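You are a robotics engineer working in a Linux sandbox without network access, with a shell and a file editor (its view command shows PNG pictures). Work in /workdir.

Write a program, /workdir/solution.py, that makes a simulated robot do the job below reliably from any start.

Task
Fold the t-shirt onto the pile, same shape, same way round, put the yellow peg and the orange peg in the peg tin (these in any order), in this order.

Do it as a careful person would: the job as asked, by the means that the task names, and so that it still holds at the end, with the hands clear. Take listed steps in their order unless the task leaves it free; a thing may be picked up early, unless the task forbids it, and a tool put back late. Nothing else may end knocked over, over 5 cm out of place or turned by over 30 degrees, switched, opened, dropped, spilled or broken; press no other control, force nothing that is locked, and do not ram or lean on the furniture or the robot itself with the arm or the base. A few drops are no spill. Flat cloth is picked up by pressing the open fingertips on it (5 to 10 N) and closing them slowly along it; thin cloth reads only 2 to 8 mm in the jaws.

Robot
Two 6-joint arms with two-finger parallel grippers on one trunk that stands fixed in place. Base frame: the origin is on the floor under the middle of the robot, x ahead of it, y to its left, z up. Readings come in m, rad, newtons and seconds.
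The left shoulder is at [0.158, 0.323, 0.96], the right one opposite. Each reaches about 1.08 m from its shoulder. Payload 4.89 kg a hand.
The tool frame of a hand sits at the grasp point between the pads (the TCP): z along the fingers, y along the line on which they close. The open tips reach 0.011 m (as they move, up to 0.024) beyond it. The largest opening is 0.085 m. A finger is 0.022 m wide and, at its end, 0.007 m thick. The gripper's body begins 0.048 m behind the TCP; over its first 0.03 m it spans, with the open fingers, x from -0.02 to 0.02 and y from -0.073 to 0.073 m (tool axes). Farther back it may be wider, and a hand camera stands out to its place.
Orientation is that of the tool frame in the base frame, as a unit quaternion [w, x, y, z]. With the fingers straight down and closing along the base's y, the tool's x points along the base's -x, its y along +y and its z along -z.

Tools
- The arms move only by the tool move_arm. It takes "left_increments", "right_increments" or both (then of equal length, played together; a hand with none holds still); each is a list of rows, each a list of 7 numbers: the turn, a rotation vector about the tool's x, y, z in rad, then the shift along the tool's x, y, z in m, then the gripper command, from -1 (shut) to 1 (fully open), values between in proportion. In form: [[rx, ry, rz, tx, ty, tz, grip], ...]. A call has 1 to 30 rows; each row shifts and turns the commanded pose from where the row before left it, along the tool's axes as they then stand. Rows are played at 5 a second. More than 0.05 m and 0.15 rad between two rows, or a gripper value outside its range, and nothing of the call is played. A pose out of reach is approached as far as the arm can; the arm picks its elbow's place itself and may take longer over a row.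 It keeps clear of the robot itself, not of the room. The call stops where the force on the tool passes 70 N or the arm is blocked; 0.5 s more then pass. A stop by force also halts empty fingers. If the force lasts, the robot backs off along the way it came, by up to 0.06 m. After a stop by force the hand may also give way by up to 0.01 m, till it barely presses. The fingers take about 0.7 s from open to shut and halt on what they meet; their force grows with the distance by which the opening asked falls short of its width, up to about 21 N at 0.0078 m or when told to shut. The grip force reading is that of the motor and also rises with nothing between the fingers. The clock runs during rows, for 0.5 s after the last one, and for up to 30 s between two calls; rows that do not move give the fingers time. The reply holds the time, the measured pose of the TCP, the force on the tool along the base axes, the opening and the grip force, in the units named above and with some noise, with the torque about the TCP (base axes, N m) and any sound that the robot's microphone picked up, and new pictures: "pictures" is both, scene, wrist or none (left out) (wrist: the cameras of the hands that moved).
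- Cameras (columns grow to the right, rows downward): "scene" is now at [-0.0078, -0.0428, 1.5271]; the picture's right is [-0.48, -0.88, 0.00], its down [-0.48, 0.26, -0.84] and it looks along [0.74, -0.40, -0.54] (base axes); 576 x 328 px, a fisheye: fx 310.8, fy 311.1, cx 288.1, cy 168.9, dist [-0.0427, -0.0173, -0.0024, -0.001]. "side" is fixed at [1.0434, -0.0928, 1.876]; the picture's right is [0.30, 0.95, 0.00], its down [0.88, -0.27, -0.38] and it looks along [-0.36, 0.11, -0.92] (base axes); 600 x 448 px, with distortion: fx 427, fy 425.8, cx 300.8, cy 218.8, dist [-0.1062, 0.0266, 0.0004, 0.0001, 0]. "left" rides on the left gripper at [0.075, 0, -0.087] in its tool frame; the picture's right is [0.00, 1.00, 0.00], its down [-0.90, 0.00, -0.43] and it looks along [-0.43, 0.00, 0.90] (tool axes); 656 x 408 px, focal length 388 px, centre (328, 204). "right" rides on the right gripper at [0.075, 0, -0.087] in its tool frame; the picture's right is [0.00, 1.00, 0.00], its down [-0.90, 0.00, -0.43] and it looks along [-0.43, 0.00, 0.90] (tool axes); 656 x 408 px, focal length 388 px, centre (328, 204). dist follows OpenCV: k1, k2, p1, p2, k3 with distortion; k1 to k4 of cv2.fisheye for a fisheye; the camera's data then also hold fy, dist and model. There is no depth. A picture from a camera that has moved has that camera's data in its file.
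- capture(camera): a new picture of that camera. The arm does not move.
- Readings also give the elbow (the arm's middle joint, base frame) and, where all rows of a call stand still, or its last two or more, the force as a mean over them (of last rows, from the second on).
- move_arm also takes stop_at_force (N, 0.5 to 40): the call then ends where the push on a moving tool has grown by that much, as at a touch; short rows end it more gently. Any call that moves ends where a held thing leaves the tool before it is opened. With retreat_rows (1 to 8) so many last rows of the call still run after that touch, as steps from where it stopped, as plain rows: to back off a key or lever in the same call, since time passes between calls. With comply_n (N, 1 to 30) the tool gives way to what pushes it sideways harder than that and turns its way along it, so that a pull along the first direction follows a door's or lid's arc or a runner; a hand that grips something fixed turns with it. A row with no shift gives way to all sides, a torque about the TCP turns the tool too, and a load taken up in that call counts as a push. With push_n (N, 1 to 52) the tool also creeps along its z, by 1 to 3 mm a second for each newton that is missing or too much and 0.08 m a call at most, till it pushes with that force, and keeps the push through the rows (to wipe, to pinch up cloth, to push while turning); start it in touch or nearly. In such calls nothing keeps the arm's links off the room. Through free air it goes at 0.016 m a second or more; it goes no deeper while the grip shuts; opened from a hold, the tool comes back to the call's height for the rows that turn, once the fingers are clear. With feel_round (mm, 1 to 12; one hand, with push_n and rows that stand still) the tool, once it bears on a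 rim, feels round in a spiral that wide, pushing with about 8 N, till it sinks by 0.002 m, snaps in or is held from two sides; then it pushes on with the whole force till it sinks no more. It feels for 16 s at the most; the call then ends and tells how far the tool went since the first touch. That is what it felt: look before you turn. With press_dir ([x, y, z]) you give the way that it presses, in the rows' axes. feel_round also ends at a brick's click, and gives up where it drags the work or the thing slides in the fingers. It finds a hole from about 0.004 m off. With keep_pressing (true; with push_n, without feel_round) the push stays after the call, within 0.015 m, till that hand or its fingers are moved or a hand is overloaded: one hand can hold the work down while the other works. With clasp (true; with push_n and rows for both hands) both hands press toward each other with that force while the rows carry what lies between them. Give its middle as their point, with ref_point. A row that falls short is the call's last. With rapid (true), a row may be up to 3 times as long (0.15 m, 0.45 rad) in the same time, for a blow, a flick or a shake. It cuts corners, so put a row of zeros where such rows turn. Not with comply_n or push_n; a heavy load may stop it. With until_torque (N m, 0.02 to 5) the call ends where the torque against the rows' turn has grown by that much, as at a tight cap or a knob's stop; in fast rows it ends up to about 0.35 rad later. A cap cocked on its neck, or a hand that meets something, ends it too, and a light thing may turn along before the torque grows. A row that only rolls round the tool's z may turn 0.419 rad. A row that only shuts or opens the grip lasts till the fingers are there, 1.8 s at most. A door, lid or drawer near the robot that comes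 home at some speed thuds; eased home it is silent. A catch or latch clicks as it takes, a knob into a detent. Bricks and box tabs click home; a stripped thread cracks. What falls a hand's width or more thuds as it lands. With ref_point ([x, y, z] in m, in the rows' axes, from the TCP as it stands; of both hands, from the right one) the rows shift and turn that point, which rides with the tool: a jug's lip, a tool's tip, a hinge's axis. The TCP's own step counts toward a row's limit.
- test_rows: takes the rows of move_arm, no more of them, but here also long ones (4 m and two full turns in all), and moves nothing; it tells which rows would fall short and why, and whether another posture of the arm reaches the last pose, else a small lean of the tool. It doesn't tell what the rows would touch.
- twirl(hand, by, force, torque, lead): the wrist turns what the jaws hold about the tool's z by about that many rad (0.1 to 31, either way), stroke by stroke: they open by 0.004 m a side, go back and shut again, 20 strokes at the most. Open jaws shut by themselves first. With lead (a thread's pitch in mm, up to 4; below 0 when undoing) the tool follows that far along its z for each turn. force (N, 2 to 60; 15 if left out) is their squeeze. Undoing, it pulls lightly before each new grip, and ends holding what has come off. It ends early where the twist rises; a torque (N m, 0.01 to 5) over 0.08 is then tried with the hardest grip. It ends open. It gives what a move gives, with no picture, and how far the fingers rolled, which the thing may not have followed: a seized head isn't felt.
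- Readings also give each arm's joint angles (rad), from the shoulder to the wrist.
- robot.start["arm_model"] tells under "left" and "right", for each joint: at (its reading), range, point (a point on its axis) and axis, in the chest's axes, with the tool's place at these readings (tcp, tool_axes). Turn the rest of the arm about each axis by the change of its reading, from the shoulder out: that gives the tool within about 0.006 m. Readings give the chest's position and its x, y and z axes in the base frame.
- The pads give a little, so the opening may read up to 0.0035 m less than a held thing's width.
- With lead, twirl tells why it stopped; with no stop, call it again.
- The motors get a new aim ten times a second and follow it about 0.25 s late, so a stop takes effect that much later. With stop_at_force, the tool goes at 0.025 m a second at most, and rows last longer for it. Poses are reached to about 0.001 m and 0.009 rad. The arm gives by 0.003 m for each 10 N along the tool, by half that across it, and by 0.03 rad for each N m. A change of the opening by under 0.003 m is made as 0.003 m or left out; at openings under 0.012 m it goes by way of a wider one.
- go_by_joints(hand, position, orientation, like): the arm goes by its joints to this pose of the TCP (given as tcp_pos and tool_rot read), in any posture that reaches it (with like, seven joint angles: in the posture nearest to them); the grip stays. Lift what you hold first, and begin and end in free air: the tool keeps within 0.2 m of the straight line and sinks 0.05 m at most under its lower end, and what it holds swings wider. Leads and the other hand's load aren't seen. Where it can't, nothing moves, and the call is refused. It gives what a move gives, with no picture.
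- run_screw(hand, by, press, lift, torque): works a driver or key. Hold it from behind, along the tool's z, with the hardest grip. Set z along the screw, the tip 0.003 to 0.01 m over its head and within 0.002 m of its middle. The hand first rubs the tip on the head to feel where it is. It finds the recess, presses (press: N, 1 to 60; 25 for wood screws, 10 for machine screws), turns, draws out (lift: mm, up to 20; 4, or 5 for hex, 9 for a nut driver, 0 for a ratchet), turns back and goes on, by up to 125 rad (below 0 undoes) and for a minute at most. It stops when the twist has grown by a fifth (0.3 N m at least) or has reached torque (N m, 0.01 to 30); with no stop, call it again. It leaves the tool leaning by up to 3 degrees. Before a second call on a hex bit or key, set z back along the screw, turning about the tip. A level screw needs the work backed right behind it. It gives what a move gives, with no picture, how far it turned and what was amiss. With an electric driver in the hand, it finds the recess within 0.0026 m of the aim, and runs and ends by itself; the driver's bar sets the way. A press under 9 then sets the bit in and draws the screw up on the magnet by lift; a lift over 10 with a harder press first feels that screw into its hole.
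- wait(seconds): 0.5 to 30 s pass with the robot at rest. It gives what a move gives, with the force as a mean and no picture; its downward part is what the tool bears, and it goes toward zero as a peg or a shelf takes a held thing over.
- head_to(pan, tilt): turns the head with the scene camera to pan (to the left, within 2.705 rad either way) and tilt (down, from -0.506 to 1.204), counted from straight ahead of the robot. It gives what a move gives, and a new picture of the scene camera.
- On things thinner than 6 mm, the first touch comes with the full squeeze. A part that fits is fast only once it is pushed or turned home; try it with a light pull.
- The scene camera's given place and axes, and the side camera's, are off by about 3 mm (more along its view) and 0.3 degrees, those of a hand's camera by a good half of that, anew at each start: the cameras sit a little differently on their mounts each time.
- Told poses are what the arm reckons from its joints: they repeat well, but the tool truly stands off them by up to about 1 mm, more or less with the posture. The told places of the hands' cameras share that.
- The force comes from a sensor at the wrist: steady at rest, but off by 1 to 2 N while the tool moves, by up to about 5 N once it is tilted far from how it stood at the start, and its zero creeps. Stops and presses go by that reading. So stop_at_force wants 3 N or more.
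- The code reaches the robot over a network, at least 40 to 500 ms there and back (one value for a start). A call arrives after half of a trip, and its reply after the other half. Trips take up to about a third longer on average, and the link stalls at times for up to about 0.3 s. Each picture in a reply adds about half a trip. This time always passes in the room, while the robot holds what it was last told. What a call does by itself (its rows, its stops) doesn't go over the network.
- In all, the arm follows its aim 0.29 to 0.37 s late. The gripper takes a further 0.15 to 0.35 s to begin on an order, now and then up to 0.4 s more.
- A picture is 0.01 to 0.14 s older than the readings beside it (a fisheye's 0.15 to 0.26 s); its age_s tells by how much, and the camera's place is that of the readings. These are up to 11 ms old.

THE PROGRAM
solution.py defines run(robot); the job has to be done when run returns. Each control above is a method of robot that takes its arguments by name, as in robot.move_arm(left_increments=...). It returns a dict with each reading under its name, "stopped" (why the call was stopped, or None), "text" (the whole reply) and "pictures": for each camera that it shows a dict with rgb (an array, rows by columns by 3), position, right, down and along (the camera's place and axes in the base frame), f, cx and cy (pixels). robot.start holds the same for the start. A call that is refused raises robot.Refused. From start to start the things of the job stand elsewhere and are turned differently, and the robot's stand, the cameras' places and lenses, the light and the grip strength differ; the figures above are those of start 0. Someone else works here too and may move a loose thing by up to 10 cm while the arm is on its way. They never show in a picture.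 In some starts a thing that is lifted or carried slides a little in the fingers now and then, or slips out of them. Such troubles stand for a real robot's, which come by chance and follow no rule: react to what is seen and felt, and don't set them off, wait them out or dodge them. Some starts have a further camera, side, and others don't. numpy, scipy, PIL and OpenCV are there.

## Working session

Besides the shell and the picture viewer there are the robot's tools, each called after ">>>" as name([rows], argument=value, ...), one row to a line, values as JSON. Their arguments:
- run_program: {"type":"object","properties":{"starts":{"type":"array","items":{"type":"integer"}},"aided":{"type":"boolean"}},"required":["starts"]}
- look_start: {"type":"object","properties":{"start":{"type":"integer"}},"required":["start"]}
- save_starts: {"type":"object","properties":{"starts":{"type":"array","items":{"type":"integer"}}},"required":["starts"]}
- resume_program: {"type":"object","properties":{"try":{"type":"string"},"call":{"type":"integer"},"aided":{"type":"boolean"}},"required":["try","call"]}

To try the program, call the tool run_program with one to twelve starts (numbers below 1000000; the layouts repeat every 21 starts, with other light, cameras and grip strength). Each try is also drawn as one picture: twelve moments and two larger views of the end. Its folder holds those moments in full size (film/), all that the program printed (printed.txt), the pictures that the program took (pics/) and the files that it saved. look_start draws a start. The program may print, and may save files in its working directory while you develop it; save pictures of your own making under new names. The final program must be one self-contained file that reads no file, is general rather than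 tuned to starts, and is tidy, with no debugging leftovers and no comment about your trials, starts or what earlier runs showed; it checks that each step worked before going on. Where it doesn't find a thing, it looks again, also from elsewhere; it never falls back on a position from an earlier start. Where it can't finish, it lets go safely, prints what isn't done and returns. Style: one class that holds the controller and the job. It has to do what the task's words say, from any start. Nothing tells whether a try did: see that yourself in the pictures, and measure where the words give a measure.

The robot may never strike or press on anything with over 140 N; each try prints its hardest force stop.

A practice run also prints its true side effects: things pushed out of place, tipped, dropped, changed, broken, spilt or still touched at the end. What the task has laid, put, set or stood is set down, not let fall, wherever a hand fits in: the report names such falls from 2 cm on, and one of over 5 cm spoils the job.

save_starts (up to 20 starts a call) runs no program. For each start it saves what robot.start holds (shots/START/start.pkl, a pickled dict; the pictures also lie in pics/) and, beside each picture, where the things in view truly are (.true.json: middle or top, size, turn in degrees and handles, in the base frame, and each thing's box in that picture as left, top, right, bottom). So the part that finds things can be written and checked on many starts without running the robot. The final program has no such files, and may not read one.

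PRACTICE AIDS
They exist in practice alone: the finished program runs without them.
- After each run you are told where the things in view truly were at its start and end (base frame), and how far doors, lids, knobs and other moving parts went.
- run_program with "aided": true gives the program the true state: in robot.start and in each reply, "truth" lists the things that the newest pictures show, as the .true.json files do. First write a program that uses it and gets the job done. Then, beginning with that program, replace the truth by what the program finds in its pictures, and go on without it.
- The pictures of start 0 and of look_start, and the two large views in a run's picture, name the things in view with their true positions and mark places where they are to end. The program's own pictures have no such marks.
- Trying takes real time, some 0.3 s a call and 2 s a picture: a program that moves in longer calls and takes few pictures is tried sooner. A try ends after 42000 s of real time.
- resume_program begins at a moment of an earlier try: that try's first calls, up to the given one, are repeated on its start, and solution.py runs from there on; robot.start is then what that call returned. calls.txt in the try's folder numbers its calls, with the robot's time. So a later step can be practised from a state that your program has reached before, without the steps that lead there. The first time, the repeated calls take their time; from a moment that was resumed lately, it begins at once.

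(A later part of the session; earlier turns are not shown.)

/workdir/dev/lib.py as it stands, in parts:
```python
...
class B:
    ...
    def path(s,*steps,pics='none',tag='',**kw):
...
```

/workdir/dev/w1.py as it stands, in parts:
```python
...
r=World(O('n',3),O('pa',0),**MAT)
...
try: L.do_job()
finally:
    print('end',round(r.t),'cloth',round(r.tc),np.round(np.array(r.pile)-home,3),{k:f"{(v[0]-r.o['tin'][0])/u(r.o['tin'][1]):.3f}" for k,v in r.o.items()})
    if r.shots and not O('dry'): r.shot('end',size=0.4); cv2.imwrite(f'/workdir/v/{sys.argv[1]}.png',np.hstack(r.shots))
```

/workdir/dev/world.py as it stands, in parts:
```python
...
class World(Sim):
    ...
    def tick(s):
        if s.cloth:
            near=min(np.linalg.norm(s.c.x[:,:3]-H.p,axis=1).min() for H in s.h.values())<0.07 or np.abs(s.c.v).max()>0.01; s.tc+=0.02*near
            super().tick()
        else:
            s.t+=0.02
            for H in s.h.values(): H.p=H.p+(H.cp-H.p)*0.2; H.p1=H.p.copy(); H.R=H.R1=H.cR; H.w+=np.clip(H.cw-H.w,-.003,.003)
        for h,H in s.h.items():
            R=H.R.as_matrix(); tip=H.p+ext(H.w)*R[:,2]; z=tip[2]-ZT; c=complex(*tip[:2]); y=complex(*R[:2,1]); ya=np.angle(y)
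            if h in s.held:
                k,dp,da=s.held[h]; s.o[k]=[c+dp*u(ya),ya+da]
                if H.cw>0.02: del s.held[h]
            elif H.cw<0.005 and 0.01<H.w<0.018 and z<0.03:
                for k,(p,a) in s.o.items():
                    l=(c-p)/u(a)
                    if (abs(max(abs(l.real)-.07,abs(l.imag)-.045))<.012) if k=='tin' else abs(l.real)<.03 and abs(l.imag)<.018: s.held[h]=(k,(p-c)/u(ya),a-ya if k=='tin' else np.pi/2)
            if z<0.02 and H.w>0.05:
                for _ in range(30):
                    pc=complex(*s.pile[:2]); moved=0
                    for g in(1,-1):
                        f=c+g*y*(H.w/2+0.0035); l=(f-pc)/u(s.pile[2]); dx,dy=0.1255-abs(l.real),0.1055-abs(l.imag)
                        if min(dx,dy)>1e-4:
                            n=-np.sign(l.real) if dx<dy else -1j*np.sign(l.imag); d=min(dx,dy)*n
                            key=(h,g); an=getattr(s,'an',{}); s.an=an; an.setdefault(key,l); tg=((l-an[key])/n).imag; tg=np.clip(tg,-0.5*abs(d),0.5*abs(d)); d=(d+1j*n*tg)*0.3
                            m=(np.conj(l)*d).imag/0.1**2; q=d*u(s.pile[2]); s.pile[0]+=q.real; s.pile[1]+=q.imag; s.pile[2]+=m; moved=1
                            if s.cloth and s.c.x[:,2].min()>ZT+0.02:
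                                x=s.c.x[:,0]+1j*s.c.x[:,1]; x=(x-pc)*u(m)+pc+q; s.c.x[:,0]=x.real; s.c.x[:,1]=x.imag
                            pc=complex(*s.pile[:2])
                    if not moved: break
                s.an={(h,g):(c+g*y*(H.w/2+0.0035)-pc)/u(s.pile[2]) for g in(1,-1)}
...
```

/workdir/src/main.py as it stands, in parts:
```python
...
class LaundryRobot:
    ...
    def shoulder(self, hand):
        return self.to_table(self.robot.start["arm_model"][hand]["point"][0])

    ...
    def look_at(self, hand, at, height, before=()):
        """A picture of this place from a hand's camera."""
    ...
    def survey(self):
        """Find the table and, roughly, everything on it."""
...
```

View /workdir/start0/pics/000_side.png

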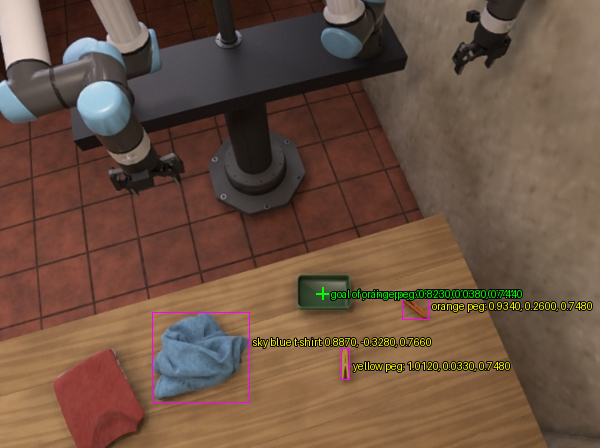

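```bash
cd /workdir; cat dev/cloth.py; cat dev/e4.py; cat dev/lib.py
```

```text
import numpy as np, cv2, sys
sys.path.insert(0,'/workdir/dev')
from jit import K, al, V, F, I
from scipy.spatial import Delaunay
HW,LEN=0.15,0.43
def mesh(L=0.0125):
    def line(a,b): a,b=np.array(a),np.array(b); n=max(int(round(np.linalg.norm(b-a)/L)),1); return [a+(b-a)*i/n for i in range(n)]
    N,CT,CB,AP,HC=(0.045,0.),(0.22,0.078),(0.183,0.168),(HW,0.158),(HW,LEN)
    uv=[];side=[];tris=[];ids={};neck=[]
    for sd,depth in((1,0.045),(-1,0.014)):
        n=int(round(np.hypot(0.045,depth)*1.1/L)); arc=[np.array([0.045*np.sin(t),depth*np.cos(t)]) for t in np.arange(n)/n*np.pi/2]
        half=[(p,0) for p in arc]+[(p,1) for p in line(N,CT)]+[(p,int(i==0)) for i,p in enumerate(line(CT,CB))]+[(p,1) for p in line(CB,AP)+line(AP,HC)]+[(p,int(i==0)) for i,p in enumerate(line(HC,(0,LEN)))]
        b=half+[(np.array([0,LEN]),0)]+[(p*[-1,1],k) for p,k in half[:0:-1]]
        poly=(np.array([p for p,k in b])*1000).astype(np.float32)
        rng=np.random.default_rng(sd+1)
        g=[np.array([i*L*0.866,(j+0.5*(i%2))*L])+rng.normal(0,0.08*L,2) for i in range(-30,31) for j in range(50)]
        pts=b+[(p,0) for p in g if cv2.pointPolygonTest(poly,tuple(p*1000),True)>620*L]
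        idx=[]
        for p,k in pts:
            key=tuple(np.round(p,5)+0)
            if k and key in ids: idx.append(ids[key]); continue
            if k: ids[key]=len(uv)
            idx.append(len(uv)); uv.append(p); side.append(0 if k else sd)
        Pn=np.array([p for p,k in pts]); idx=np.array(idx)
        for t in Delaunay(Pn).simplices:
            a=Pn[t[1]]-Pn[t[0]];c=Pn[t[2]]-Pn[t[0]];ar=a[0]*c[1]-a[1]*c[0]
            if abs(ar)>0.1*L*L and cv2.pointPolygonTest(poly,tuple(Pn[t].mean(0)*1000),False)>0: tris.append([*idx[t if ar*sd>0 else t[::-1]],sd])
    return np.array(uv),np.array(side),np.array(tris,np.int32)
@K
def broad(x:V,n:int,T:I,nt:int,cen:V,head:I,nxt:I,out:I,R:float,cap:int):
    for i in range(32768): head[i]=-1
    iv=1.0/R
    for t in range(nt):
        c=(x[T[4*t]]+x[T[4*t+1]]+x[T[4*t+2]])*0.3333333
        cen[t]=c
        k=(int(X(c)*iv)&31)+(int(Y(c)*iv)&31)*32+(int(Z(c)*iv)&31)*1024
        nxt[t]=head[k]
        head[k]=t
    m=0
    for i in range(n):
        p=x[i]
        a=int(X(p)*iv)
        b=int(Y(p)*iv)
        e=int(Z(p)*iv)
        for u in range(a-1,a+2):
            for v in range(b-1,b+2):
                for w in range(e-1,e+2):
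                    t=head[(u&31)+(v&31)*32+(w&31)*1024]
                    while t>=0:
                        d=cen[t]-p
                        if dot(d,d)<R*R and T[4*t]!=i and T[4*t+1]!=i and T[4*t+2]!=i and m<cap:
                            out[2*m]=i
                            out[2*m+1]=t
                            m+=1
                        t=nxt[t]
    return m
@K
def narrow(x:V,T:I,nt:int,tn:V,pr:I,np_:int,ci:I,cv:V,R:float,cap:int):
    for t in range(nt):
        a=x[T[4*t]]
        e=x[T[4*t+1]]-a
        f=x[T[4*t+2]]-a
        nn=cross(e,f)
        q=1.0/(dot(nn,nn)+1e-18)
        tn[4*t]=a
        tn[4*t+1]=cross(f,nn)*q
        tn[4*t+2]=cross(nn,e)*q
        tn[4*t+3]=nn*sqrt(q)
    m=0
    for k in range(np_):
        i=pr[2*k]
        t=pr[2*k+1]*4
        d=x[i]-tn[t]
        v=dot(d,tn[t+1])
        w=dot(d,tn[t+2])
        if min(min(v,w),1.0-v-w)<-0.22: continue
        s=dot(d,tn[t+3])
        if abs(s)>R or m>=cap: continue
        u=max(1.0-v-w,0.0)
        v=max(v,0.0)
        w=max(w,0.0)
        q=1.0/(u+v+w)
        u*=q
        v*=q
        w*=q
        r=x[i]-x[T[t]]*u-x[T[t+1]]*v-x[T[t+2]]*w
        nn=tn[t+3]
        if s<0.0: nn=-nn
        if q<0.999:
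            q=sqrt(dot(r,r))+1e-9
            if q>R: continue
            nn=r/q
        ci[4*m]=i
        ci[4*m+1]=T[t]
        ci[4*m+2]=T[t+1]
        ci[4*m+3]=T[t+2]
        cv[3*m]=vec(u,v,w)
        cv[3*m+1]=nn
        cv[3*m+2]=r
        m+=1
    return m
@K
def forces(x:V,v:V,acc:V,n:int,T:I,nt:int,H:I,hp:F,nh:int,drag:float,visc:float,fric:float,yld:float,quad:float,dt:float):
    for i in range(n): acc[i]=vec(0.0,0.0,-9.81)
    for t in range(nt):
        a=T[4*t]
        b=T[4*t+1]
        c=T[4*t+2]
        nn=cross(x[b]-x[a],x[c]-x[a])
        nn=nn/sqrt(dot(nn,nn)+1e-18)
        s=dot(v[a]+v[b]+v[c],nn)*0.3333
        f=nn*(s*abs(s)*drag)
        acc[a]-=f
        acc[b]-=f
        acc[c]-=f
    for k in range(nh):
        a=H[4*k]
        b=H[4*k+1]
        c=H[4*k+2]
        d=H[4*k+3]
        e=x[b]-x[a]
        p=x[c]-x[a]
        r=x[d]-x[a]
        n1=cross(e,p)
        n2=cross(r,e)
        q1=1.0/(dot(n1,n1)+1e-10)
        q2=1.0/(dot(n2,n2)+1e-10)
        l2=dot(e,e)
        l=sqrt(l2)
        q=sqrt(q1*q2)
        cs=dot(n1,n2)*q
        sn=dot(cross(n2,n1),e)*q/l
        h=sqrt(max(0.5-0.5*cs,0.0))
        th=2.0*h*(1.0+h*h*(0.14+0.43*h*h))
        if sn<0.0: th=-th
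        g1=n1*(q1*l)
        g2=n2*(q2*l)
        t1=dot(p,e)/l2
        t2=dot(r,e)/l2
        rate=dot(g1,v[c]-v[a]*(1.0-t1)-v[b]*t1)+dot(g2,v[d]-v[a]*(1.0-t2)-v[b]*t2)
        z=min(max(hp[2*k+1]+rate*dt,-yld),yld)
        hp[2*k+1]=z
        mo=hp[2*k]*(th*(1.0-quad)+sn*quad+rate*visc+z*fric)
        g1*=mo
        g2*=mo
        acc[c]-=g1
        acc[d]-=g2
        acc[a]+=g1*(1.0-t1)+g2*(1.0-t2)
        acc[b]+=g1*t1+g2*t2
@K
def steps(x:V,v:V,xp:V,acc:V,an:V,n:int,E:I,el:F,ne:int,ci:I,cv:V,nc:int,ai:I,av:V,na:int,bi:I,bv:V,nb:int,ns:int,dt:float,h:float,mu:float,ks:float,kc:float,damp:float):
    for s in range(ns):
        for i in range(n):
            xp[i]=x[i]
            x[i]+=(v[i]*damp+acc[i]*dt)*dt
        for k in range(na):
            a=ai[4*k]
            b=ai[4*k+1]
            c=ai[4*k+2]
            w=av[4*k]
            av[4*k+1]+=av[4*k+2]*dt
            r=av[4*k+1]-x[a]*X(w)-x[b]*Y(w)-x[c]*Z(w)
            if ai[4*k+3]==1: r=av[4*k+3]*max(dot(r,av[4*k+3]),0.0)
            r=r*(0.25/dot(w,w))
            x[a]+=r*X(w)
            x[b]+=r*Y(w)
            x[c]+=r*Z(w)
        for k in range(ne):
            a=E[2*k]
            b=E[2*k+1]
            d=x[b]-x[a]
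            q=1.0-el[k]/sqrt(dot(d,d))
            q=max(q,0.0)*ks+min(q,0.0)*kc+min(q+0.15,0.0)*0.2
            d*=q
            x[a]+=d
            x[b]-=d
        for k in range(nc):
            i=ci[4*k]
            a=ci[4*k+1]
            b=ci[4*k+2]
            c=ci[4*k+3]
            w=cv[3*k]
            r=x[i]-x[a]*X(w)-x[b]*Y(w)-x[c]*Z(w)
            nn=cv[3*k+1]
            q=(h-dot(r,nn))*0.4
            if q>0.0:
                d=cv[3*k+2]-r
                d-=nn*dot(d,nn)
                f=min(mu*q/sqrt(dot(d,d)+1e-20),0.4)
                d=nn*q+d*f
                if f<0.4: cv[3*k+2]=r+d*2.5
                d=d/(1.0+dot(w,w))
                x[i]+=d
                x[a]-=d*X(w)
                x[b]-=d*Y(w)
                x[c]-=d*Z(w)
            else: cv[3*k+2]=r
        for k in range(nb):
            i=bi[2*k]
            nn=bv[4*k]
            bv[4*k+1]+=bv[4*k+2]*dt
            w=bv[4*k+3]
            q=min(dot(bv[4*k+1]-x[i],nn),Y(w))
            j=bi[2*k+1]
            an[j]+=bv[4*k+2]*dt
            if q>0.0:
                d=an[j]-x[i]
                d-=nn*dot(d,nn)
                x[i]+=nn*q+d*min(X(w)*q/sqrt(dot(d,d)+1e-20),1.0)
            an[j]=x[i]
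        for i in range(n): v[i]=(x[i]-xp[i])/dt
@K
def boxes(x:V,n:int,B:V,nbx:int,skip:I,bi:I,bv:V,an:V,R:float):
    m=0
    for b in range(nbx):
        o=B[8*b]
        hs=B[8*b+4]
        w=B[8*b+7]
        for i in range(n):
            d=x[i]-o
            l=vec(dot(d,B[8*b+1]),dot(d,B[8*b+2]),dot(d,B[8*b+3]))
            e=l-min(max(l,-hs),hs)
            q=dot(e,e)
            if q>(R+Z(w))*(R+Z(w)) or (b>=2 and skip[i]==1): continue
            if q<1e-14:
                g=hs-abs(l)
                if X(g)<Y(g) and X(g)<Z(g): e=vec(X(l),0.0,0.0)
                elif Y(g)<Z(g): e=vec(0.0,Y(l),0.0)
                else: e=vec(0.0,0.0,Z(l))
                e=e/sqrt(dot(e,e)+1e-20)
                q=-min(min(X(g),Y(g)),Z(g))
            else:
                q=sqrt(q)
                e=e/q
            nn=B[8*b+1]*X(e)+B[8*b+2]*Y(e)+B[8*b+3]*Z(e)
            bv[4*m]=nn
            bv[4*m+1]=x[i]+nn*(Z(w)-q)
            bv[4*m+2]=B[8*b+5]+cross(B[8*b+6],d)
            bv[4*m+3]=w
            bi[2*m]=i
            bi[2*m+1]=m
            an[m]=x[i]
            m+=1
    return m
@K
def raster(p:V,T:I,nt:int,col:V,W:int,Hh:int,zb:F,out:V,ids:I):
    for t in range(nt):
        a=p[T[4*t]]
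        b=p[T[4*t+1]]
        c=p[T[4*t+2]]
        ar=Z(cross(b-a,c-a))
        if abs(ar)<1e-9 or min(min(Z(a),Z(b)),Z(c))<0.01: continue
        lo=max(min(min(a,b),c),0.0)
        hi=min(max(max(a,b),c),vec(W-1,Hh-1,0.0))
        for y in range(int(Y(lo)),int(Y(hi))+1):
            for x in range(int(X(lo)),int(X(hi))+1):
                q=vec(x,y,0.0)
                u=Z(cross(b-q,c-q))/ar
                v=Z(cross(c-q,a-q))/ar
                w=1.0-u-v
                if min(min(u,v),w)>=0.0:
                    z=Z(a*u+b*v+c*w)
                    if z<zb[y*W+x]:
                        zb[y*W+x]=z
                        out[y*W+x]=col[T[4*t]]*u+col[T[4*t+1]]*v+col[T[4*t+2]]*w
                        ids[y*W+x]=t
class Cloth:
    def __init__(s,ell=0.010,mu=0.8,mut=0.6,h=0.002,drag=0.3,fric=0.5,quad=0.,seam=0.0,ks=0.4,kc=0.005,L=0.0125):
        s.uv,s.side,s.T=mesh(L); s.n=n=len(s.uv); s.par=dict(mu=mu,mut=mut,h=h,drag=drag,fric=fric,quad=quad,ks=ks,kc=kc); s.L=L
        ed={}
        for t in s.T:
            for k in range(3): ed.setdefault((min(t[k],t[(k+1)%3]),max(t[k],t[(k+1)%3])),[]).append((t[k],t[(k+1)%3],t[(k+2)%3],t[3]))
        E=np.array(list(ed),np.int32); s.E=np.ascontiguousarray(E[np.random.default_rng(0).permutation(len(E))]); s.el=np.linalg.norm(s.uv[s.E[:,0]]-s.uv[s.E[:,1]],axis=1)
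        ar=lambda a,b,c:abs(np.linalg.det([s.uv[b]-s.uv[a],s.uv[c]-s.uv[a]]))/2
        s.area=sum(ar(*t[:3]) for t in s.T); H=[];hp=[]
        for v in ed.values():
            if len(v)<2 or v[0][3]!=v[1][3] and not seam: continue
            a,b,c,_=v[0]; d=v[1][2]; H.append((a,b,c,d))
            hp.append((9.81*ell**3*n/s.area*np.sum((s.uv[a]-s.uv[b])**2)/(ar(a,b,c)+ar(a,b,d))*(1 if v[0][3]==v[1][3] else seam),0))
        s.H=np.array(H,np.int32); s.hp=np.array(hp); s.x,s.v,s.xp,s.acc=(al((n,4)) for _ in range(4)); nt=len(s.T)
        s.cen=al((nt,4)); s.tn=al((4*nt,4)); s.head=np.zeros(32768,np.int32); s.nxt=np.zeros(nt,np.int32); s.pr=np.zeros(2*500000,np.int32)
        s.ci=np.zeros(4*80000,np.int32); s.cv=al((3*80000,4)); s.bi=np.zeros(2*10*n,np.int32); s.bv=al((40*n,4)); s.an=al((10*n,4)); s.skip=np.zeros(n,np.int32); s.xb=None; s.k=0
    def find(s,u,v,side=0): return int(np.argmin(np.linalg.norm(s.uv-[u,v],axis=1)+(s.side*side<0)))
    def flat(s,xy,a,up,z=0.7413):
        """collar top at xy, collar pointing along a; up=1: front up"""
        f=np.array([np.cos(a),np.sin(a)]); l=np.array([-f[1],f[0]])
        s.x[:,:2]=xy-s.uv[:,1:]*f+s.uv[:,:1]*l*up; s.x[:,2]=z+s.par['h']*(0.5+0.5*s.side*up); s.v[:]=0; s.xb=None
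    def step(s,B,ai,av,dt=0.002,ns=8):
        p=s.par; nt=len(s.T); R=p['h']+0.002
        if s.xb is None or s.k%16==0 or s.k%2==0 and np.abs(s.x-s.xb).max()>0.006:
            s.np=broad(s.x,s.n,s.T,nt,s.cen,s.head,s.nxt,s.pr,s.L*0.72+0.006,500000); s.xb=s.x.copy()
        s.k+=1
        s.nc=narrow(s.x,s.T,nt,s.tn,s.pr,s.np,s.ci,s.cv,R,80000); nb=boxes(s.x,s.n,B,len(B)//8,s.skip,s.bi,s.bv,s.an,0.004)
        for _ in range(2):
            forces(s.x,s.v,s.acc,s.n,s.T,nt,s.H,s.hp,len(s.H),p['drag']*0.6/0.15/6,0.001,p['fric'],0.15,p['quad'],dt/2)
            steps(s.x,s.v,s.xp,s.acc,s.an,s.n,s.E,s.el,len(s.E),s.ci,s.cv,s.nc,ai,av,len(ai),s.bi,s.bv,nb,ns//2,dt/ns,p['h'],p['mu'],p['ks'],p['kc'],1-0.5*dt/ns)
    def draw(s,proj,W,Hh,look):
        x=s.x[:,:3]; T=s.T; fn=np.cross(x[T[:,1]]-x[T[:,0]],x[T[:,2]]-x[T[:,0]]); fn/=np.linalg.norm(fn,axis=1,keepdims=True)+1e-12
        vn=np.zeros((s.n,3)); f2=fn*np.sign(fn@-np.array(look))[:,None]
        for k in range(3): np.add.at(vn,T[:,k],f2)
        vn/=np.linalg.norm(vn,axis=1,keepdims=True)+1e-12
        li=-np.array(look)+[0.35,0.45,0.3]; li/=np.linalg.norm(li); col=al((s.n,4)); col[:,:2]=s.uv; col[:,2]=0.35+0.65*np.clip(vn@li,0,1)
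        p=al((s.n,4)); p[:,:3]=proj(x); zb=np.full(W*Hh,1e3); out=al((W*Hh,4)); ids=np.full(W*Hh,-1,np.int32)
        raster(p,T,len(T),col,W,Hh,zb,out,ids); out=out.reshape(Hh,W,4); ids=ids.reshape(Hh,W); zb=zb.reshape(Hh,W)
        front=T[ids,3]>0; im=np.where(front[...,None],[235,180,110.],[190,170,140.]); u,v=out[...,0],out[...,1]
        im[front&(np.hypot(u,v-0.15)<0.02)]=(60,200,240); im[np.hypot(u/0.058,v/np.where(front,0.058,0.027))<1]=(200,90,160); im[v>LEN-0.01]=(120,190,130); im[(abs(u)>HW+0.003)]*=[0.9,0.9,1.25]
        im=im*out[...,2:3]; z=np.where(ids>=0,zb,zb[ids>=0].max()+0.01 if (ids>=0).any() else 1); im*=np.clip(1-60*np.maximum(z-cv2.GaussianBlur(z,(0,0),2.5),0),0.5,1)[...,None]
        return np.clip(im,0,255).astype(np.uint8),ids>=0,zb,ids
VAR={0.5195:dict(edge=0.6,yc=-0.06,pile=(0.815,-0.455,15),dz=0.0,swing=0,one=0),
     0.5599:dict(edge=0.6,yc=-0.06,pile=(0.815,-0.455,15),dz=0.05,swing=1,one=1),
     0.5246:dict(edge=0.7,yc=-0.04,pile=(0.93,-0.41,-4),dz=0.05,swing=1,one=0),
     0.6371:dict(edge=0.7,yc=-0.04,pile=(0.93,-0.41,-4),dz=0.025,swing=2,one=1),
     0.6345:dict(edge=0.6,yc=-0.07,pile=(0.83,-0.43,-10),dz=0.08,swing=2,one=0)}
def run(robot):
    b=B(robot); V=VAR.get(robot.start['left_tcp_pos'][0])
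    if V is None: return timing(b)
    print(V); edge,yc=V['edge'],V['yc']
    b.call('head_to',pan=0.0,tilt=0.62)
    two=lambda f,**k:{h:f(h,SG[h]) for h in HANDS}|k
    cur=lambda f,**k:{h:f(b.cmd[h],SG[h]) for h in HANDS}|k
    def look(x,y,z,pre=(),tag='look'):
        b.path(*pre,{'left':P((edge-0.02,yc+0.36),0.22,0,w=0.085),'right':reachable('right',P((x,y),z,0,w=0.085)),'v':0.13},tag=tag,pics='wrist')
        return np.array(b.thing('sky')['own_corners'])[:,:2],np.array(b.thing('sky')['neck'][:2])
    # A
    (N,S),a=heap(b,[(0.887,-0.207),(0.95,-0.42)])
    G={'left':(leaned('left',P(N,0,a-D(89),w=0.05)),(0,0)),'right':(leaned('right',P(S,0,a-D(9),w=0.05)),(0,0))}
    hang=lambda x,z,dz,**k:two(lambda h,g:reachable(h,P((x,yc+g*0.13),z-g*dz/2,-g*D(70),D(40))),**k)
    b.path(*b.pinch(G,hover=0.08),two(lambda h,g:reachable(h,mod(G[h][0],z=0.15,w=0)),v=0.08),hang(edge+0.24,0.44,V['dz'],v=0.08),tag='pinch A',pics='scene')
    st=[hang(edge+0.28,0.34,V['dz']),hang(edge+0.06,0.12,V['dz']/2),hang(edge+0.02,0.025,0)]
    st+=[{h:mod(st[-1][h],w=0.04,dz=0.003) for h in HANDS}|{'n':2},{h:mod(st[-1][h],w=0.04,dz=0.003) for h in HANDS},{h:mod(st[-1][h],w=0.05,dz=0.1,dxy=(-0.02,0.05*SG[h])) for h in HANDS}|{'v':0.06}]
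    c,neck=look(edge+0.08,yc,0.4,st,'lay A')
    # B
    H={'left':c[1],'right':c[0]}; e=ang(H['left']-H['right'])-np.pi/2; G={}
    for h in HANDS:
        out=e+SG[h]*D(45)
        G[h]=(leaned(h,P(H[h]-0.025*U(out),0,e+SG[h]*D(135),w=0.045)),-0.018*U(out))
    half=0.135
    hold=lambda x,z,yaw=100,t=35,hd=60,**k:two(lambda h,g:reachable(h,P((x,yc+g*half),z,g*D(yaw),D(t),-g*D(hd)),margin=0.008),**k)
    x0=edge+0.1 if V['swing'] else edge+0.35
    b.path(*b.pinch(G),two(lambda h,g:reachable(h,mod(G[h][0],z=0.12,w=0,dxy=G[h][1]-[0.03,0])),v=0.06),hold(min(x0,0.85),0.49,t=55,hd=35,v=0.08),{'n':2},tag='pinch B',pics='both')
    if V['swing']==0: st=[hold(1.04,0.47,t=55,hd=35),hold(1.04,0.425,t=55,hd=35),hold(edge+0.1,0.1,60,30,80)]
    if V['swing']==1: st=[hold(edge+0.1,0.49,t=55,hd=35),hold(1.02,0.46,t=55,hd=35,v=0.11),hold(0.92,0.30,t=55,hd=35,v=0.1),hold(edge+0.1,0.1,60,30,80,v=0.07)]
    if V['swing']==2: st=[hold(edge-0.08,0.49,t=55,hd=35,v=0.1),hold(1.0,0.45,t=55,hd=35,v=0.14),hold(0.92,0.27,t=55,hd=35,v=0.12),hold(edge+0.1,0.1,60,30,80,v=0.07)]
    b.path(*st,hold(edge+0.04,0.02,45,25,90),tag='lay B',pics='scene'); b.cap('side')
    fin=lambda u,z,yaw,w=0,**k:two(lambda h,g:P((edge+0.04,yc+g*u),z,g*D(yaw),D(30),-g*D(90),w),**k)
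    c,neck=look(edge+0.16,yc,0.42,[fin(0.1,0.05,0,r=0.3),fin(0.05,0.025,-45,r=0.3),fin(0.05,0.028,-45,0.025,n=2),{'n':1},fin(0.09,0.11,-45,0.025)],'corners in')
    b.cap('side')
    # C
    mid=(c[0]+c[1])/2; mid[1]=yc; ax=(neck-mid)/np.linalg.norm(neck-mid); e=ang(ax); lf=U(e+np.pi/2); G={}; T={}
    for h,k in (('left',2),('right',3)):
        g=SG[h]; p=c[k]-0.035*ax-g*0.03*lf; u=g*(p-neck)@lf
        print(h,'sleeve u',u,'v',(neck-c[k])@ax)
        G[h]=(leaned(h,P(p,0,e,w=0.045),most=35),-g*0.018*lf); q=p+G[h][1]; u-=0.018
        T[h]=[reachable(h,P(q-g*lf*f*2*(u-0.088),z,e,D(20)),most=45) for f,z in((0.2,0.05),(0.6,0.065),(1,0.02))]
        T[h]+=[mod(T[h][-1],w=0.03,dz=0.003),reachable(h,mod(T[h][-1],w=0.03,dz=0.1,dxy=(-0.05,g*0.03)))]
    b.path(*b.pinch(G),tag='pinch C',pics='wrist')
    L,R=T['left'],T['right']
    c,neck=look(edge+0.16,yc,0.42,[{'left':L[0]},{'left':L[1]},{'left':L[2]},{'left':L[3],'n':2},{'n':1},{'left':L[4],'v':0.06},
       {'left':P((edge+0.1,yc+0.3),0.15,0,w=0.03),'right':R[0],'v':0.13},{'right':R[1]},{'right':R[2]},{'right':R[3],'n':2},{'n':1},{'right':R[4],'v':0.06}],'sleeves')
    b.cap('side')
    # D
    mid=(c[0]+c[1])/2; ax=(neck-mid)/np.linalg.norm(neck-mid); e=ang(ax); lf=U(e+np.pi/2); Lg=(neck-mid)@ax; print('length',Lg)
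    hs={'right':0.0} if V['one'] else {'left':0.062,'right':-0.062}
    def hp(h,s_,z,w=0):
        if V['one']: return reachable(h,P(mid+s_*ax,z,e+D(90),0,w=w))
        return reachable(h,P(mid+s_*ax+hs[h]*lf,z,e-SG[h]*D(90),D(22),w=w))
    G={h:(hp(h,0.015,0,0.05),0.02*ax) for h in hs}
    b.path(*b.pinch(G),tag='pinch D',pics='wrist')
    drag=min(max(neck[0]-0.93,0),0.5)
    S_=lambda s_,z,w=0,**k:{h:hp(h,s_,z,w) for h in hs}|k
    end=Lg-drag-0.04
    c,neck=look(0.74,yc,0.3,[S_(0.035-drag,0.015),S_(0.1-drag,0.09),S_(0.22-drag,0.13),S_(end-0.05,0.07),S_(end,0.025),S_(end,0.028,0.03,n=2),{'n':1},S_(end-0.03,0.12,0.03,v=0.06)],'fold D')
    b.cap('side')
    # E
    r=b.cap('right'); cs=np.array(b.thing('sky')['corners'])[:,:2]; print('corners',cs)
    f=(cs-neck)@ax; near=cs[np.argsort(f)[:2]].mean(0); ln=(neck-near)@ax; print('packet length',ln)
    G={'right':(P(near+0.015*ax,0,e-D(90),w=0.065),0.025*ax)}
    b.path(*b.pinch(G),tag='pinch E',pics='wrist')
    px,py,pa=V['pile']; pa=D(pa); pd=U(pa); pc=np.array([px,py])
    R_=lambda xy,z,yaw,t=0,w=0,**k:{'right':reachable('right',P(xy,z,yaw,D(t),pa,w))}|k
    b.path(R_(near+0.08*ax,0.1,e-D(90)),R_(near+0.17*ax,0.24,e-D(90)),R_(near+0.15*ax,0.3,e-D(90)),R_(pc+0.06*pd,0.3,pa+D(90),10,r=0.3),{'n':2},tag='carry',pics='both'); b.cap('side')
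    b.path(R_(pc+0.125*pd,0.265,pa+D(90),25),R_(pc+0.115*pd,0.24,pa+D(90),25),R_(pc-0.03*pd,0.115,pa+D(90),45),R_(pc-0.085*pd,0.062,pa+D(90),55),R_(pc-0.085*pd,0.065,pa+D(90),55,0.025,n=2),{'n':1},R_(pc-0.14*pd,0.08,pa+D(90),55,0.025),tag='place',pics='scene')
    look(px-0.08,py,0.25); b.cap('side')
def timing(b):
    R=lambda x,y,z,yaw=0,t=0,w=0.05,**k:{'right':P((x,y),z,D(yaw),D(t),w=w)}|k
    L=lambda x,y,z,yaw=0,t=0,w=0.05,**k:{'left':P((x,y),z,D(yaw),D(t),w=w)}|k
    b.path(R(0.5,-0.3,0.3)|L(0.5,0.3,0.3),tag='go')
    b.path(R(0.5,-0.3,0.3,n=5),tag='still')
    b.path(R(0.5,-0.3,0.3,w=0,n=5),tag='close only')
    b.path(R(0.52,-0.3,0.3,w=0.05,n=5),tag='open w/ shift')
    b.path(R(0.52,-0.3,0.304,w=0.0,n=4),tag='close w/ tiny shift')
    b.path(R(0.52,-0.3,0.5,w=0.0),R(0.52,-0.3,0.3,w=0.0),tag='updown')
    b.path(R(0.52,-0.3,0.6,w=0.0,v=0.14),R(0.52,-0.3,0.3,w=0.0,v=0.14),tag='updown rapid')
    b.path(R(0.52,-0.3,0.3,120,w=0.0,v=0.14),tag='roll rapid')
    b.path(R(0.52,-0.3,0.3,90,45,w=0.0,v=0.14),tag='tilt rapid')
    b.path(R(0.6,-0.1,0.3,90,25,w=0.0)|L(0.6,0.1,0.3,-90,25,w=0),tag='near')
    b.path(R(0.6,-0.06,0.3,90,25,w=0.0)|L(0.6,0.06,0.3,-90,25,w=0),tag='nearer')
    b.path(R(0.8,-0.06,0.3,90,25,w=0.0)|L(0.8,0.06,0.3,-90,25,w=0),tag='along near')
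    b.path(R(0.8,-0.02,0.3,90,25,w=0.0)|L(0.8,0.02,0.3,-90,25,w=0),tag='nearest')
    b.path(R(0.7,-0.15,0.3,0,0,w=0.05)|L(0.7,0.15,0.3,0,0,w=0.05),tag='vertical')
    b.path(R(0.7,-0.06,0.3,0,0,w=0.05)|L(0.7,0.06,0.3,0,0,w=0.05),tag='vertical near')
    b.path(R(0.7,-0.3,0.3)|L(0.7,0.2,0.3),tag='apart')
    b.path(R(0.97,-0.3,0.3,0,25),tag='far')
    b.path(R(0.99,-0.3,0.1,0,10),tag='far down')
    b.path(R(0.6,-0.3,0.3),tag='back')
    t=[t for t in b.truth if t['name']=='peg tin'][0]; c=np.array(t.get('top',t.get('centre'))[:2]); a=wrap(D(t['yaw']),0,np.pi)
    rim=c+0.043*U(a+np.pi/2)
    b.path({'left':P(rim,0.1,a,w=0.04)},pics='wrist',tag='over tin')
    b.path({'left':P(rim,0.015,a,w=0.04)},{'left':P(rim,0.015,a,w=0)},pics='wrist',tag='tin grip')
    b.path({'left':P(rim,0.03,a)*[1,1,1,1,1,1,0]},{'left':P(rim+[-0.1,0.08],0.03,a)},{'n':3},pics='both',tag='tin carry')
    b.path({'left':P(rim+[-0.1,0.08],0.015,a)},{'left':P(rim+[-0.1,0.08],0.015,a,w=0.04)},{'left':P(rim+[-0.1,0.08],0.15,a,w=0.04)},pics='wrist',tag='tin down')
    b.path({'left':P(rim+[-0.1,0.08],0.015,a,w=0.04)},{'left':P(rim+[-0.1,0.08],0.015,a,w=0)},{'left':P(rim+[-0.1,0.08],0.03,a)},{'left':P(rim,0.03,a)},{'left':P(rim,0.015,a)},{'left':P(rim,0.015,a,w=0.04)},{'left':P(rim,0.15,a,w=0.04)},pics='wrist',tag='tin back')
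import numpy as np, cv2, time
from scipy.spatial.transform import Rotation as Rot
np.set_printoptions(precision=3,suppress=True,linewidth=200)
DOWN=np.array([[-1.,0,0],[0,1,0],[0,0,-1]])
HANDS=('left','right'); ZT=0.74
SG={'left':1,'right':-1}
D=np.radians
def Rz(a): return Rot.from_rotvec([0,0,a]).as_matrix()
def U(a): return np.array([np.cos(a),np.sin(a)])
def ang(v): return np.arctan2(v[1],v[0])
def wrap(a,about=0,period=2*np.pi): return about+(a-about+period/2)%period-period/2
def ext(w): return 0.024-(0.0572-np.sqrt(0.0572**2-(max(w/2-0.005,0))**2))
def P(xy,z,yaw,tilt=0,head=None,w=0.):
    """tip pose: x,y,height over table,yaw,lean x,lean y,width"""
    l=tilt*U(yaw if head is None else head)
    return np.array([xy[0],xy[1],z,yaw,l[0],l[1],w],float)
def mod(p,xy=None,z=None,w=None,yaw=None,dxy=None,dz=0):
    p=p.copy()
    if xy is not None: p[:2]=xy
    if dxy is not None: p[:2]+=dxy
    if z is not None: p[2]=z
    if w is not None: p[6]=w
    if yaw is not None: p[3]=yaw
    p[2]+=dz
    return p
def frame(p):
    R=Rot.from_rotvec([p[5],-p[4],0]).as_matrix()@Rz(p[3])@DOWN
    return np.array([p[0],p[1],ZT+p[2]])-ext(p[6])*R[:,2],R
def unframe(t,R,w,about):
    z=R[:,2]; a=np.arccos(np.clip(-z[2],-1,1)); l=z[:2]/max(np.linalg.norm(z[:2]),1e-9)*a
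    Y=Rot.from_rotvec([-l[1],l[0],0]).as_matrix()@R@DOWN.T
    tip=t+ext(w)*z
    return np.array([tip[0],tip[1],tip[2]-ZT,wrap(np.arctan2(Y[1,0],Y[0,0]),about),l[0],l[1],w])
def posture(h,pose):
    p,R=frame(pose); sg=-SG[h]
    b=np.array([0.06,-0.42*sg,0.96]); z=R[:,2]; W=p-0.242*z; d=W-b; r=np.hypot(d[0],d[1])
    a=np.arctan2(d[1],d[0])-sg*np.arcsin(min(0.134/r,1)); n=np.array([-np.sin(a),np.cos(a),0])
    u=np.cross(z,n); sn=np.linalg.norm(u); u/=sn; C=W-0.1*u-sg*0.134*n
    return dict(margin=0.817-np.linalg.norm(C-b),sing=sn,C=C,q6=sg*np.arctan2(u@R[:,1],-u@R[:,0]))
def heading(h,xy): return ang(np.array(xy[:2])-[0.06,0.42*SG[h]])
def leaned(h,p,least=0,most=50,margin=0.012,head=None):
    """lean about the closing axis as little as reach allows"""
    head=wrap(p[3],heading(h,p),np.pi) if head is None else head
    for t in np.arange(least,most+1,2.5):
        q=p.copy(); q[4:6]=D(t)*U(head)
        if posture(h,q)['margin']>margin: break
    return q
def reachable(h,p,margin=0.012,most=80):
    """add lean toward the arm's heading till the pose is in reach"""
    q=p.copy(); d=U(heading(h,p))
    while posture(h,q)['margin']<margin and np.linalg.norm(q[4:6])<D(most): q[4:6]+=D(2)*d
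    return q
class B:
    def __init__(s,robot):
        s.r=robot; s.last=robot.start; s.t0=time.time(); s.truth=robot.start.get('truth'); s.cmd={}
        for h in HANDS:
            w=robot.start[h+'_opening']; s.cmd[h]=unframe(*s.pose(h),min(w,0.085) if w>0.014 else 0.,0)
    def pose(s,h):
        q=s.last[h+'_tool_rot']; return np.array(s.last[h+'_tcp_pos']),Rot.from_quat([q[1],q[2],q[3],q[0]]).as_matrix()
    def log(s,*a): print(f"[{s.last['time_s']:.1f} | {time.time()-s.t0:.0f}]",*a,flush=True)
    def thing(s,n): return [t for t in s.truth if n in t['name']][0]
    def state(s,tag=''):
        L=s.last
        s.log(tag,*[f"{h[0]}: p{np.array(L[h+'_tcp_pos'])} F{np.array(L[h+'_ft_force'])} o{L[h+'_opening']} g{L[h+'_grasp_force']}" for h in HANDS if h+'_tcp_pos' in L])
        for t in L.get('truth') or []:
            if 'sky' in t['name']: s.save('    ',*[v for k,v in t.items() if k in('own_corners','neck','lies_open','top_z')])
    def save(s,*a): print(*a)
    def call(s,name,tag='',**k):
        r=getattr(s.r,name)(**k); s.last={**s.last,'truth':None,**r}; s.truth=r.get('truth') or s.truth
        for l in r['text'].split('\n'):
            if not l.startswith(('time_s','left_','right_','chest','head pan','left joints','right joints','taken')): print('   !',l[:300])
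        if name!='capture': s.state(name+' '+tag)
        return r
    def path(s,*steps,pics='none',tag='',**kw):
        hs=[h for h in HANDS if any(h in st for st in steps)]; rows={h:[] for h in hs}; rapid=False
        for st in steps:
            v=st.get('v',0.048); N=st.get('n',1)
            goal={h:s.cmd[h] if st.get(h) is None else st[h] for h in hs}
            for h in hs:
                d=goal[h]-s.cmd[h]
                N=max(N,int(np.ceil(np.linalg.norm(frame(goal[h])[0]-frame(s.cmd[h])[0])/v-1e-6)),int(np.ceil(np.linalg.norm(d[3:6])/st.get('r',max(v,0.048)*2.9)-1e-6)))
                k=posture(h,goal[h])
                if k['margin']<0.003 or k['sing']<0.3 or abs(k['q6'])>3.0: print('   ? reach',h,goal[h],k)
            for h in hs:
                p0,R0=frame(s.cmd[h])
                for i in range(1,N+1):
                    q=s.cmd[h]+(goal[h]-s.cmd[h])*i/N; p,R=frame(q); rv=Rot.from_matrix(R0.T@R).as_rotvec(); t=R0.T@(p-p0)
                    rows[h].append([float(x) for x in (*rv,*t,np.clip(q[6]/0.0425-1,-1,1))]); p0,R0=p,R
                    rapid|=np.linalg.norm(t)>0.0499 or np.linalg.norm(rv)>0.1499
                s.cmd[h]=goal[h]
        N=len(rows[hs[0]])
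        if rapid: kw['rapid']=True
        for i in range(0,N,30):
            r=s.call('move_arm',f'{tag} ({min(30,N-i)} rows{" R" if rapid else ""})',**{h+'_increments':rows[h][i:i+30] for h in hs},pictures=pics if i+30>=N else 'none',**kw)
            if r['stopped']: break
        for h in hs:
            if r['stopped'] or np.linalg.norm(s.pose(h)[0]-frame(s.cmd[h])[0])>0.01: s.cmd[h]=unframe(*s.pose(h),s.cmd[h][6],s.cmd[h][3])
        return r
    def cap(s,c):
        try: return s.call('capture',c,camera=c)['pictures'][c]
        except s.r.Refused: pass
    def pinch(s,G,press=0.0005,n=4,hover=0.05,wait=3):
        """G: hand -> (open pose on the table, shift of the tip while closing)"""
        def at(h,z,f):
            p,shift=G[h]; R=frame(p)[1]
            return mod(p,z=z+0.011*abs(R[2,0]),w=p[6]*(1-f),dxy=np.asarray(shift)*f)
        st=[{h:at(h,hover,0) for h in G}|{'v':0.12},{h:at(h,0.007,0) for h in G},{h:at(h,-press,0) for h in G}|{'n':2}]
        st+=[{h:at(h,-press,1) for h in G}|{'n':n},{'n':wait}]
        return st
def heap(b,pts):
    t=b.thing('sky'); c=np.array(t['centre'][:2]); n=np.array(t['neck'][:2])-c
    a=np.arctan2(n[1],n[0])-np.arctan2(0.112,0.027)
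    return (np.array(pts)-[0.887,-0.328])@Rz(a)[:2,:2].T+c,a
```

```bash
cd /workdir; sed -i 's/elif H.cw<0.005 and 0.01<H.w<0.018 and z<0.03:/elif H.cw<H.w+1e-4 and H.cw<0.016 and H.w<0.02 and z<0.03:/' dev/world.py
for a in "dry=1,n=3,pa=0" "dry=1,n=14,pa=24"; do timeout 280 python dev/w1.py x "$a" 2>&1 | tail -40; done
```

```text
[22] peg yellow peg 0.16+0.45j -> 0.20+0.48j True
[32] peg orange peg 0.20+0.27j -> 0.26+0.40j True
[45] tin 0.09+0.42j
[45] spread
[54] push 0.215-0.429j 0 -> 0.253-0.264j -24 diff 0.25 dir 90 got 0.253-0.266j -24
  ? push_pile right at 0.37-0.37j z0.01 spare -0.007 q6 -27 lean 25
[62] push 0.254-0.266j -24 -> 0.110-0.190j -90 diff 0.81 dir -180 got 0.141-0.193j -93
[69] push 0.141-0.193j -93 -> 0.110-0.190j -90 diff 0.20 dir -90 got 0.111-0.191j -90
[71] halve
[87] tuck
  ? pinch left at 0.18-0.12j z0.10 spare -0.002 q6 -57 lean 28
  ? pinch left at 0.18-0.12j z0.06 spare 0.002 q6 -57 lean 28
  ? pinch left at 0.18-0.12j z0.05 spare 0.002 q6 -57 lean 28
  ? pinch left at 0.18-0.12j z0.05 spare 0.002 q6 -57 lean 28
[98] tuck
[116] push 0.111-0.191j -90 -> 0.214-0.429j 0 diff 0.72 dir 0 got 0.212-0.417j 3
[131] tin 0.08+0.29j
[143] peg yellow peg 0.20+0.48j -> 0.08+0.31j True
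end 158 cloth 0 [-0.002  0.013  0.057] {'tin': '-0.000-0.000j', 'yellow': '-0.017-0.014j', 'orange': '-0.150+0.141j'}
Traceback (most recent call last):
  File "/workdir/dev/w1.py", line 32, in <module>
    try: L.do_job()
         ~~~~~~~~^^
  File "/workdir/src/main.py", line 767, in do_job
    self.put_pegs_in_tin()
    ~~~~~~~~~~~~~~~~~~~~^^
  File "/workdir/src/main.py", line 493, in put_pegs_in_tin
    peg = self.peg_place(name)
  File "/workdir/src/main.py", line 389, in peg_place
    points = self.inspect(name)
  File "/workdir/src/main.py", line 376, in inspect
    self.places[name] = self.search(name)
                        ~~~~~~~~~~~^^^^^^
  File "/workdir/src/main.py", line 357, in search
    raise RuntimeError(f"the {name} is nowhere to be seen")
RuntimeError: the yellow peg is nowhere to be seen
end 12 cloth 0 [0. 0. 0.] {'tin': '0.000+0.000j', 'yellow': '0.038+0.281j', 'orange': '0.146+0.119j'}
Traceback (most recent call last):
  File "/workdir/dev/w1.py", line 32, in <module>
    try: L.do_job()
         ~~~~~~~~^^
  File "/workdir/src/main.py", line 763, in do_job
    self.measure_pile()
    ~~~~~~~~~~~~~~~~~^^
  File "/workdir/src/main.py", line 514, in measure_pile
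    points = self.inspect("pile")
  File "/workdir/src/main.py", line 384, in inspect
    raise RuntimeError(f"found no clear view of the {name}")
RuntimeError: found no clear view of the pile
```

```bash
cd /workdir; python - <<'E'
import re
s=open('dev/w1.py').read()
if 'pics.png' not in s:
    s=s.replace("finally:\n","finally:\n    cv2.imwrite('/workdir/v/pics.png',np.vstack([np.hstack([cv2.resize(p,(400,250)) for p in (r.pics[-9:]+[r.pics[0]*0]*9)[i:i+3]]) for i in(0,3,6)]))\n")
open('dev/w1.py','w').write(s)
E
timeout 280 python dev/w1.py x "dry=1,n=14,pa=24" 2>&1 | tail -1; ls runs/006_start14 runs/006_start14/pics runs/007_start14/pics runs/006_start12/pics
```

```text
RuntimeError: found no clear view of the pile
runs/006_start12/pics:
000_left.json
000_left.png
000_right.json
000_right.png
000_scene.json
000_scene.png
000_side.json
000_side.png
001_scene.json
001_scene.png
002_scene.json
002_scene.png
003_left.json
003_left.png
003_right.json
003_right.png
005_left.json
005_left.png
005_right.json
005_right.png
005_scene.json
005_scene.png
006_scene.json
006_scene.png
007_side.json
007_side.png
008_left.json
008_left.png
008_right.json
008_right.png
009_side.json
009_side.png
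010_left.json
010_left.png
010_right.json
010_right.png
012_left.json
012_left.png
012_right.json
012_right.png
014_side.json
014_side.png
015_left.json
015_left.png
015_right.json
015_right.png
016_left.json
016_left.png
016_right.json
016_right.png
018_side.json
018_side.png
019_right.json
019_right.png
020_right.json
020_right.png
021_right.json
021_right.png
021_scene.json
021_scene.png
022_side.json
022_side.png
023_scene.json
023_scene.png
024_left.json
024_left.png
024_right.json
024_right.png
025_side.json
025_side.png

runs/006_start14:
calls.txt
film
film.png
pics
printed.txt
solution.py

runs/006_start14/pics:
000_left.json
000_left.png
000_right.json
000_right.png
000_scene.json
000_scene.png
000_side.json
000_side.png
026_left.json
026_left.png
027_left.json
027_left.png
029_left.json
029_left.png
029_scene.json
029_scene.png
030_left.json
030_left.png
031_left.json
031_left.png

runs/007_start14/pics:
000_left.json
000_left.png
000_right.json
000_right.png
000_scene.json
000_scene.png
000_side.json
000_side.png
001_right.json
001_right.png
003_right.json
003_right.png
006_right.json
006_right.png
009_right.json
009_right.png
010_right.json
010_right.png
012_right.json
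012_right.png
```

View /workdir/v/pics.png

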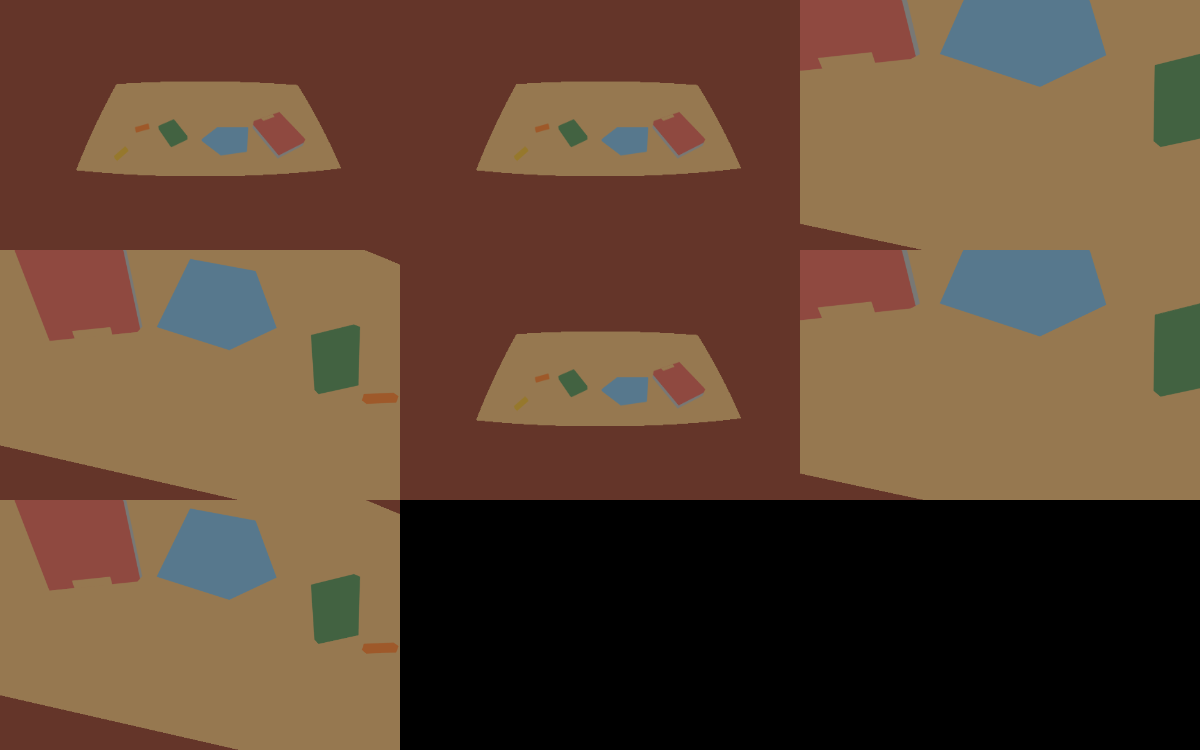

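```bash
cd /workdir; cat > /tmp/a.py <<'E'
import sys; sys.path.insert(0,'/workdir/dev')
from world import *; from main import *
r=World(14,24); L=LaundryRobot(r); L.survey(); print(L.origin,L.inward,L.table_ends,L.places,r.pile, L.shoulder('right'),L.shoulder('left'))
p=L.look_at('right',L.places['pile'],0.3); print(L.aim['right'],p['position'],p['along'])
print(r.d['arm_model']['right']['point'][0])
E
python /tmp/a.py
```

```text
(0.6059470309499724-0.0001666033762879326j) (0.9999999622020495-0.0002749470852748866j) (np.float64(-0.7498753277475418), np.float64(0.6451625624528023)) {'shirt': np.complex128(0.1897482260183975-0.1368381172071588j), 'pile': np.complex128(0.466178756884344-0.0875930466914288j), 'tin': np.complex128(0.20599830508474645+0.14933683769161427j), 'yellow peg': np.complex128(0.08763934426229565+0.40579115833623797j), 'orange peg': np.complex128(0.26591472868217136+0.3285350902208484j)} [0.82, -0.42, np.float64(0.4188790204786391)] (-0.5458315783455906-0.41998348729974416j) (-0.5460625338972216+0.42001648094997723j)
Pose(at=np.complex128(0.2524136442393397-0.15780327825256737j), height=0.3, yaw=np.float64(0.3173452513045658), lean=0j, width=0.085) [ 0.78705407 -0.18142426  1.13699248] [ 0.40856576  0.13406722 -0.903     ]
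[0.06, -0.42, 0.0]
```

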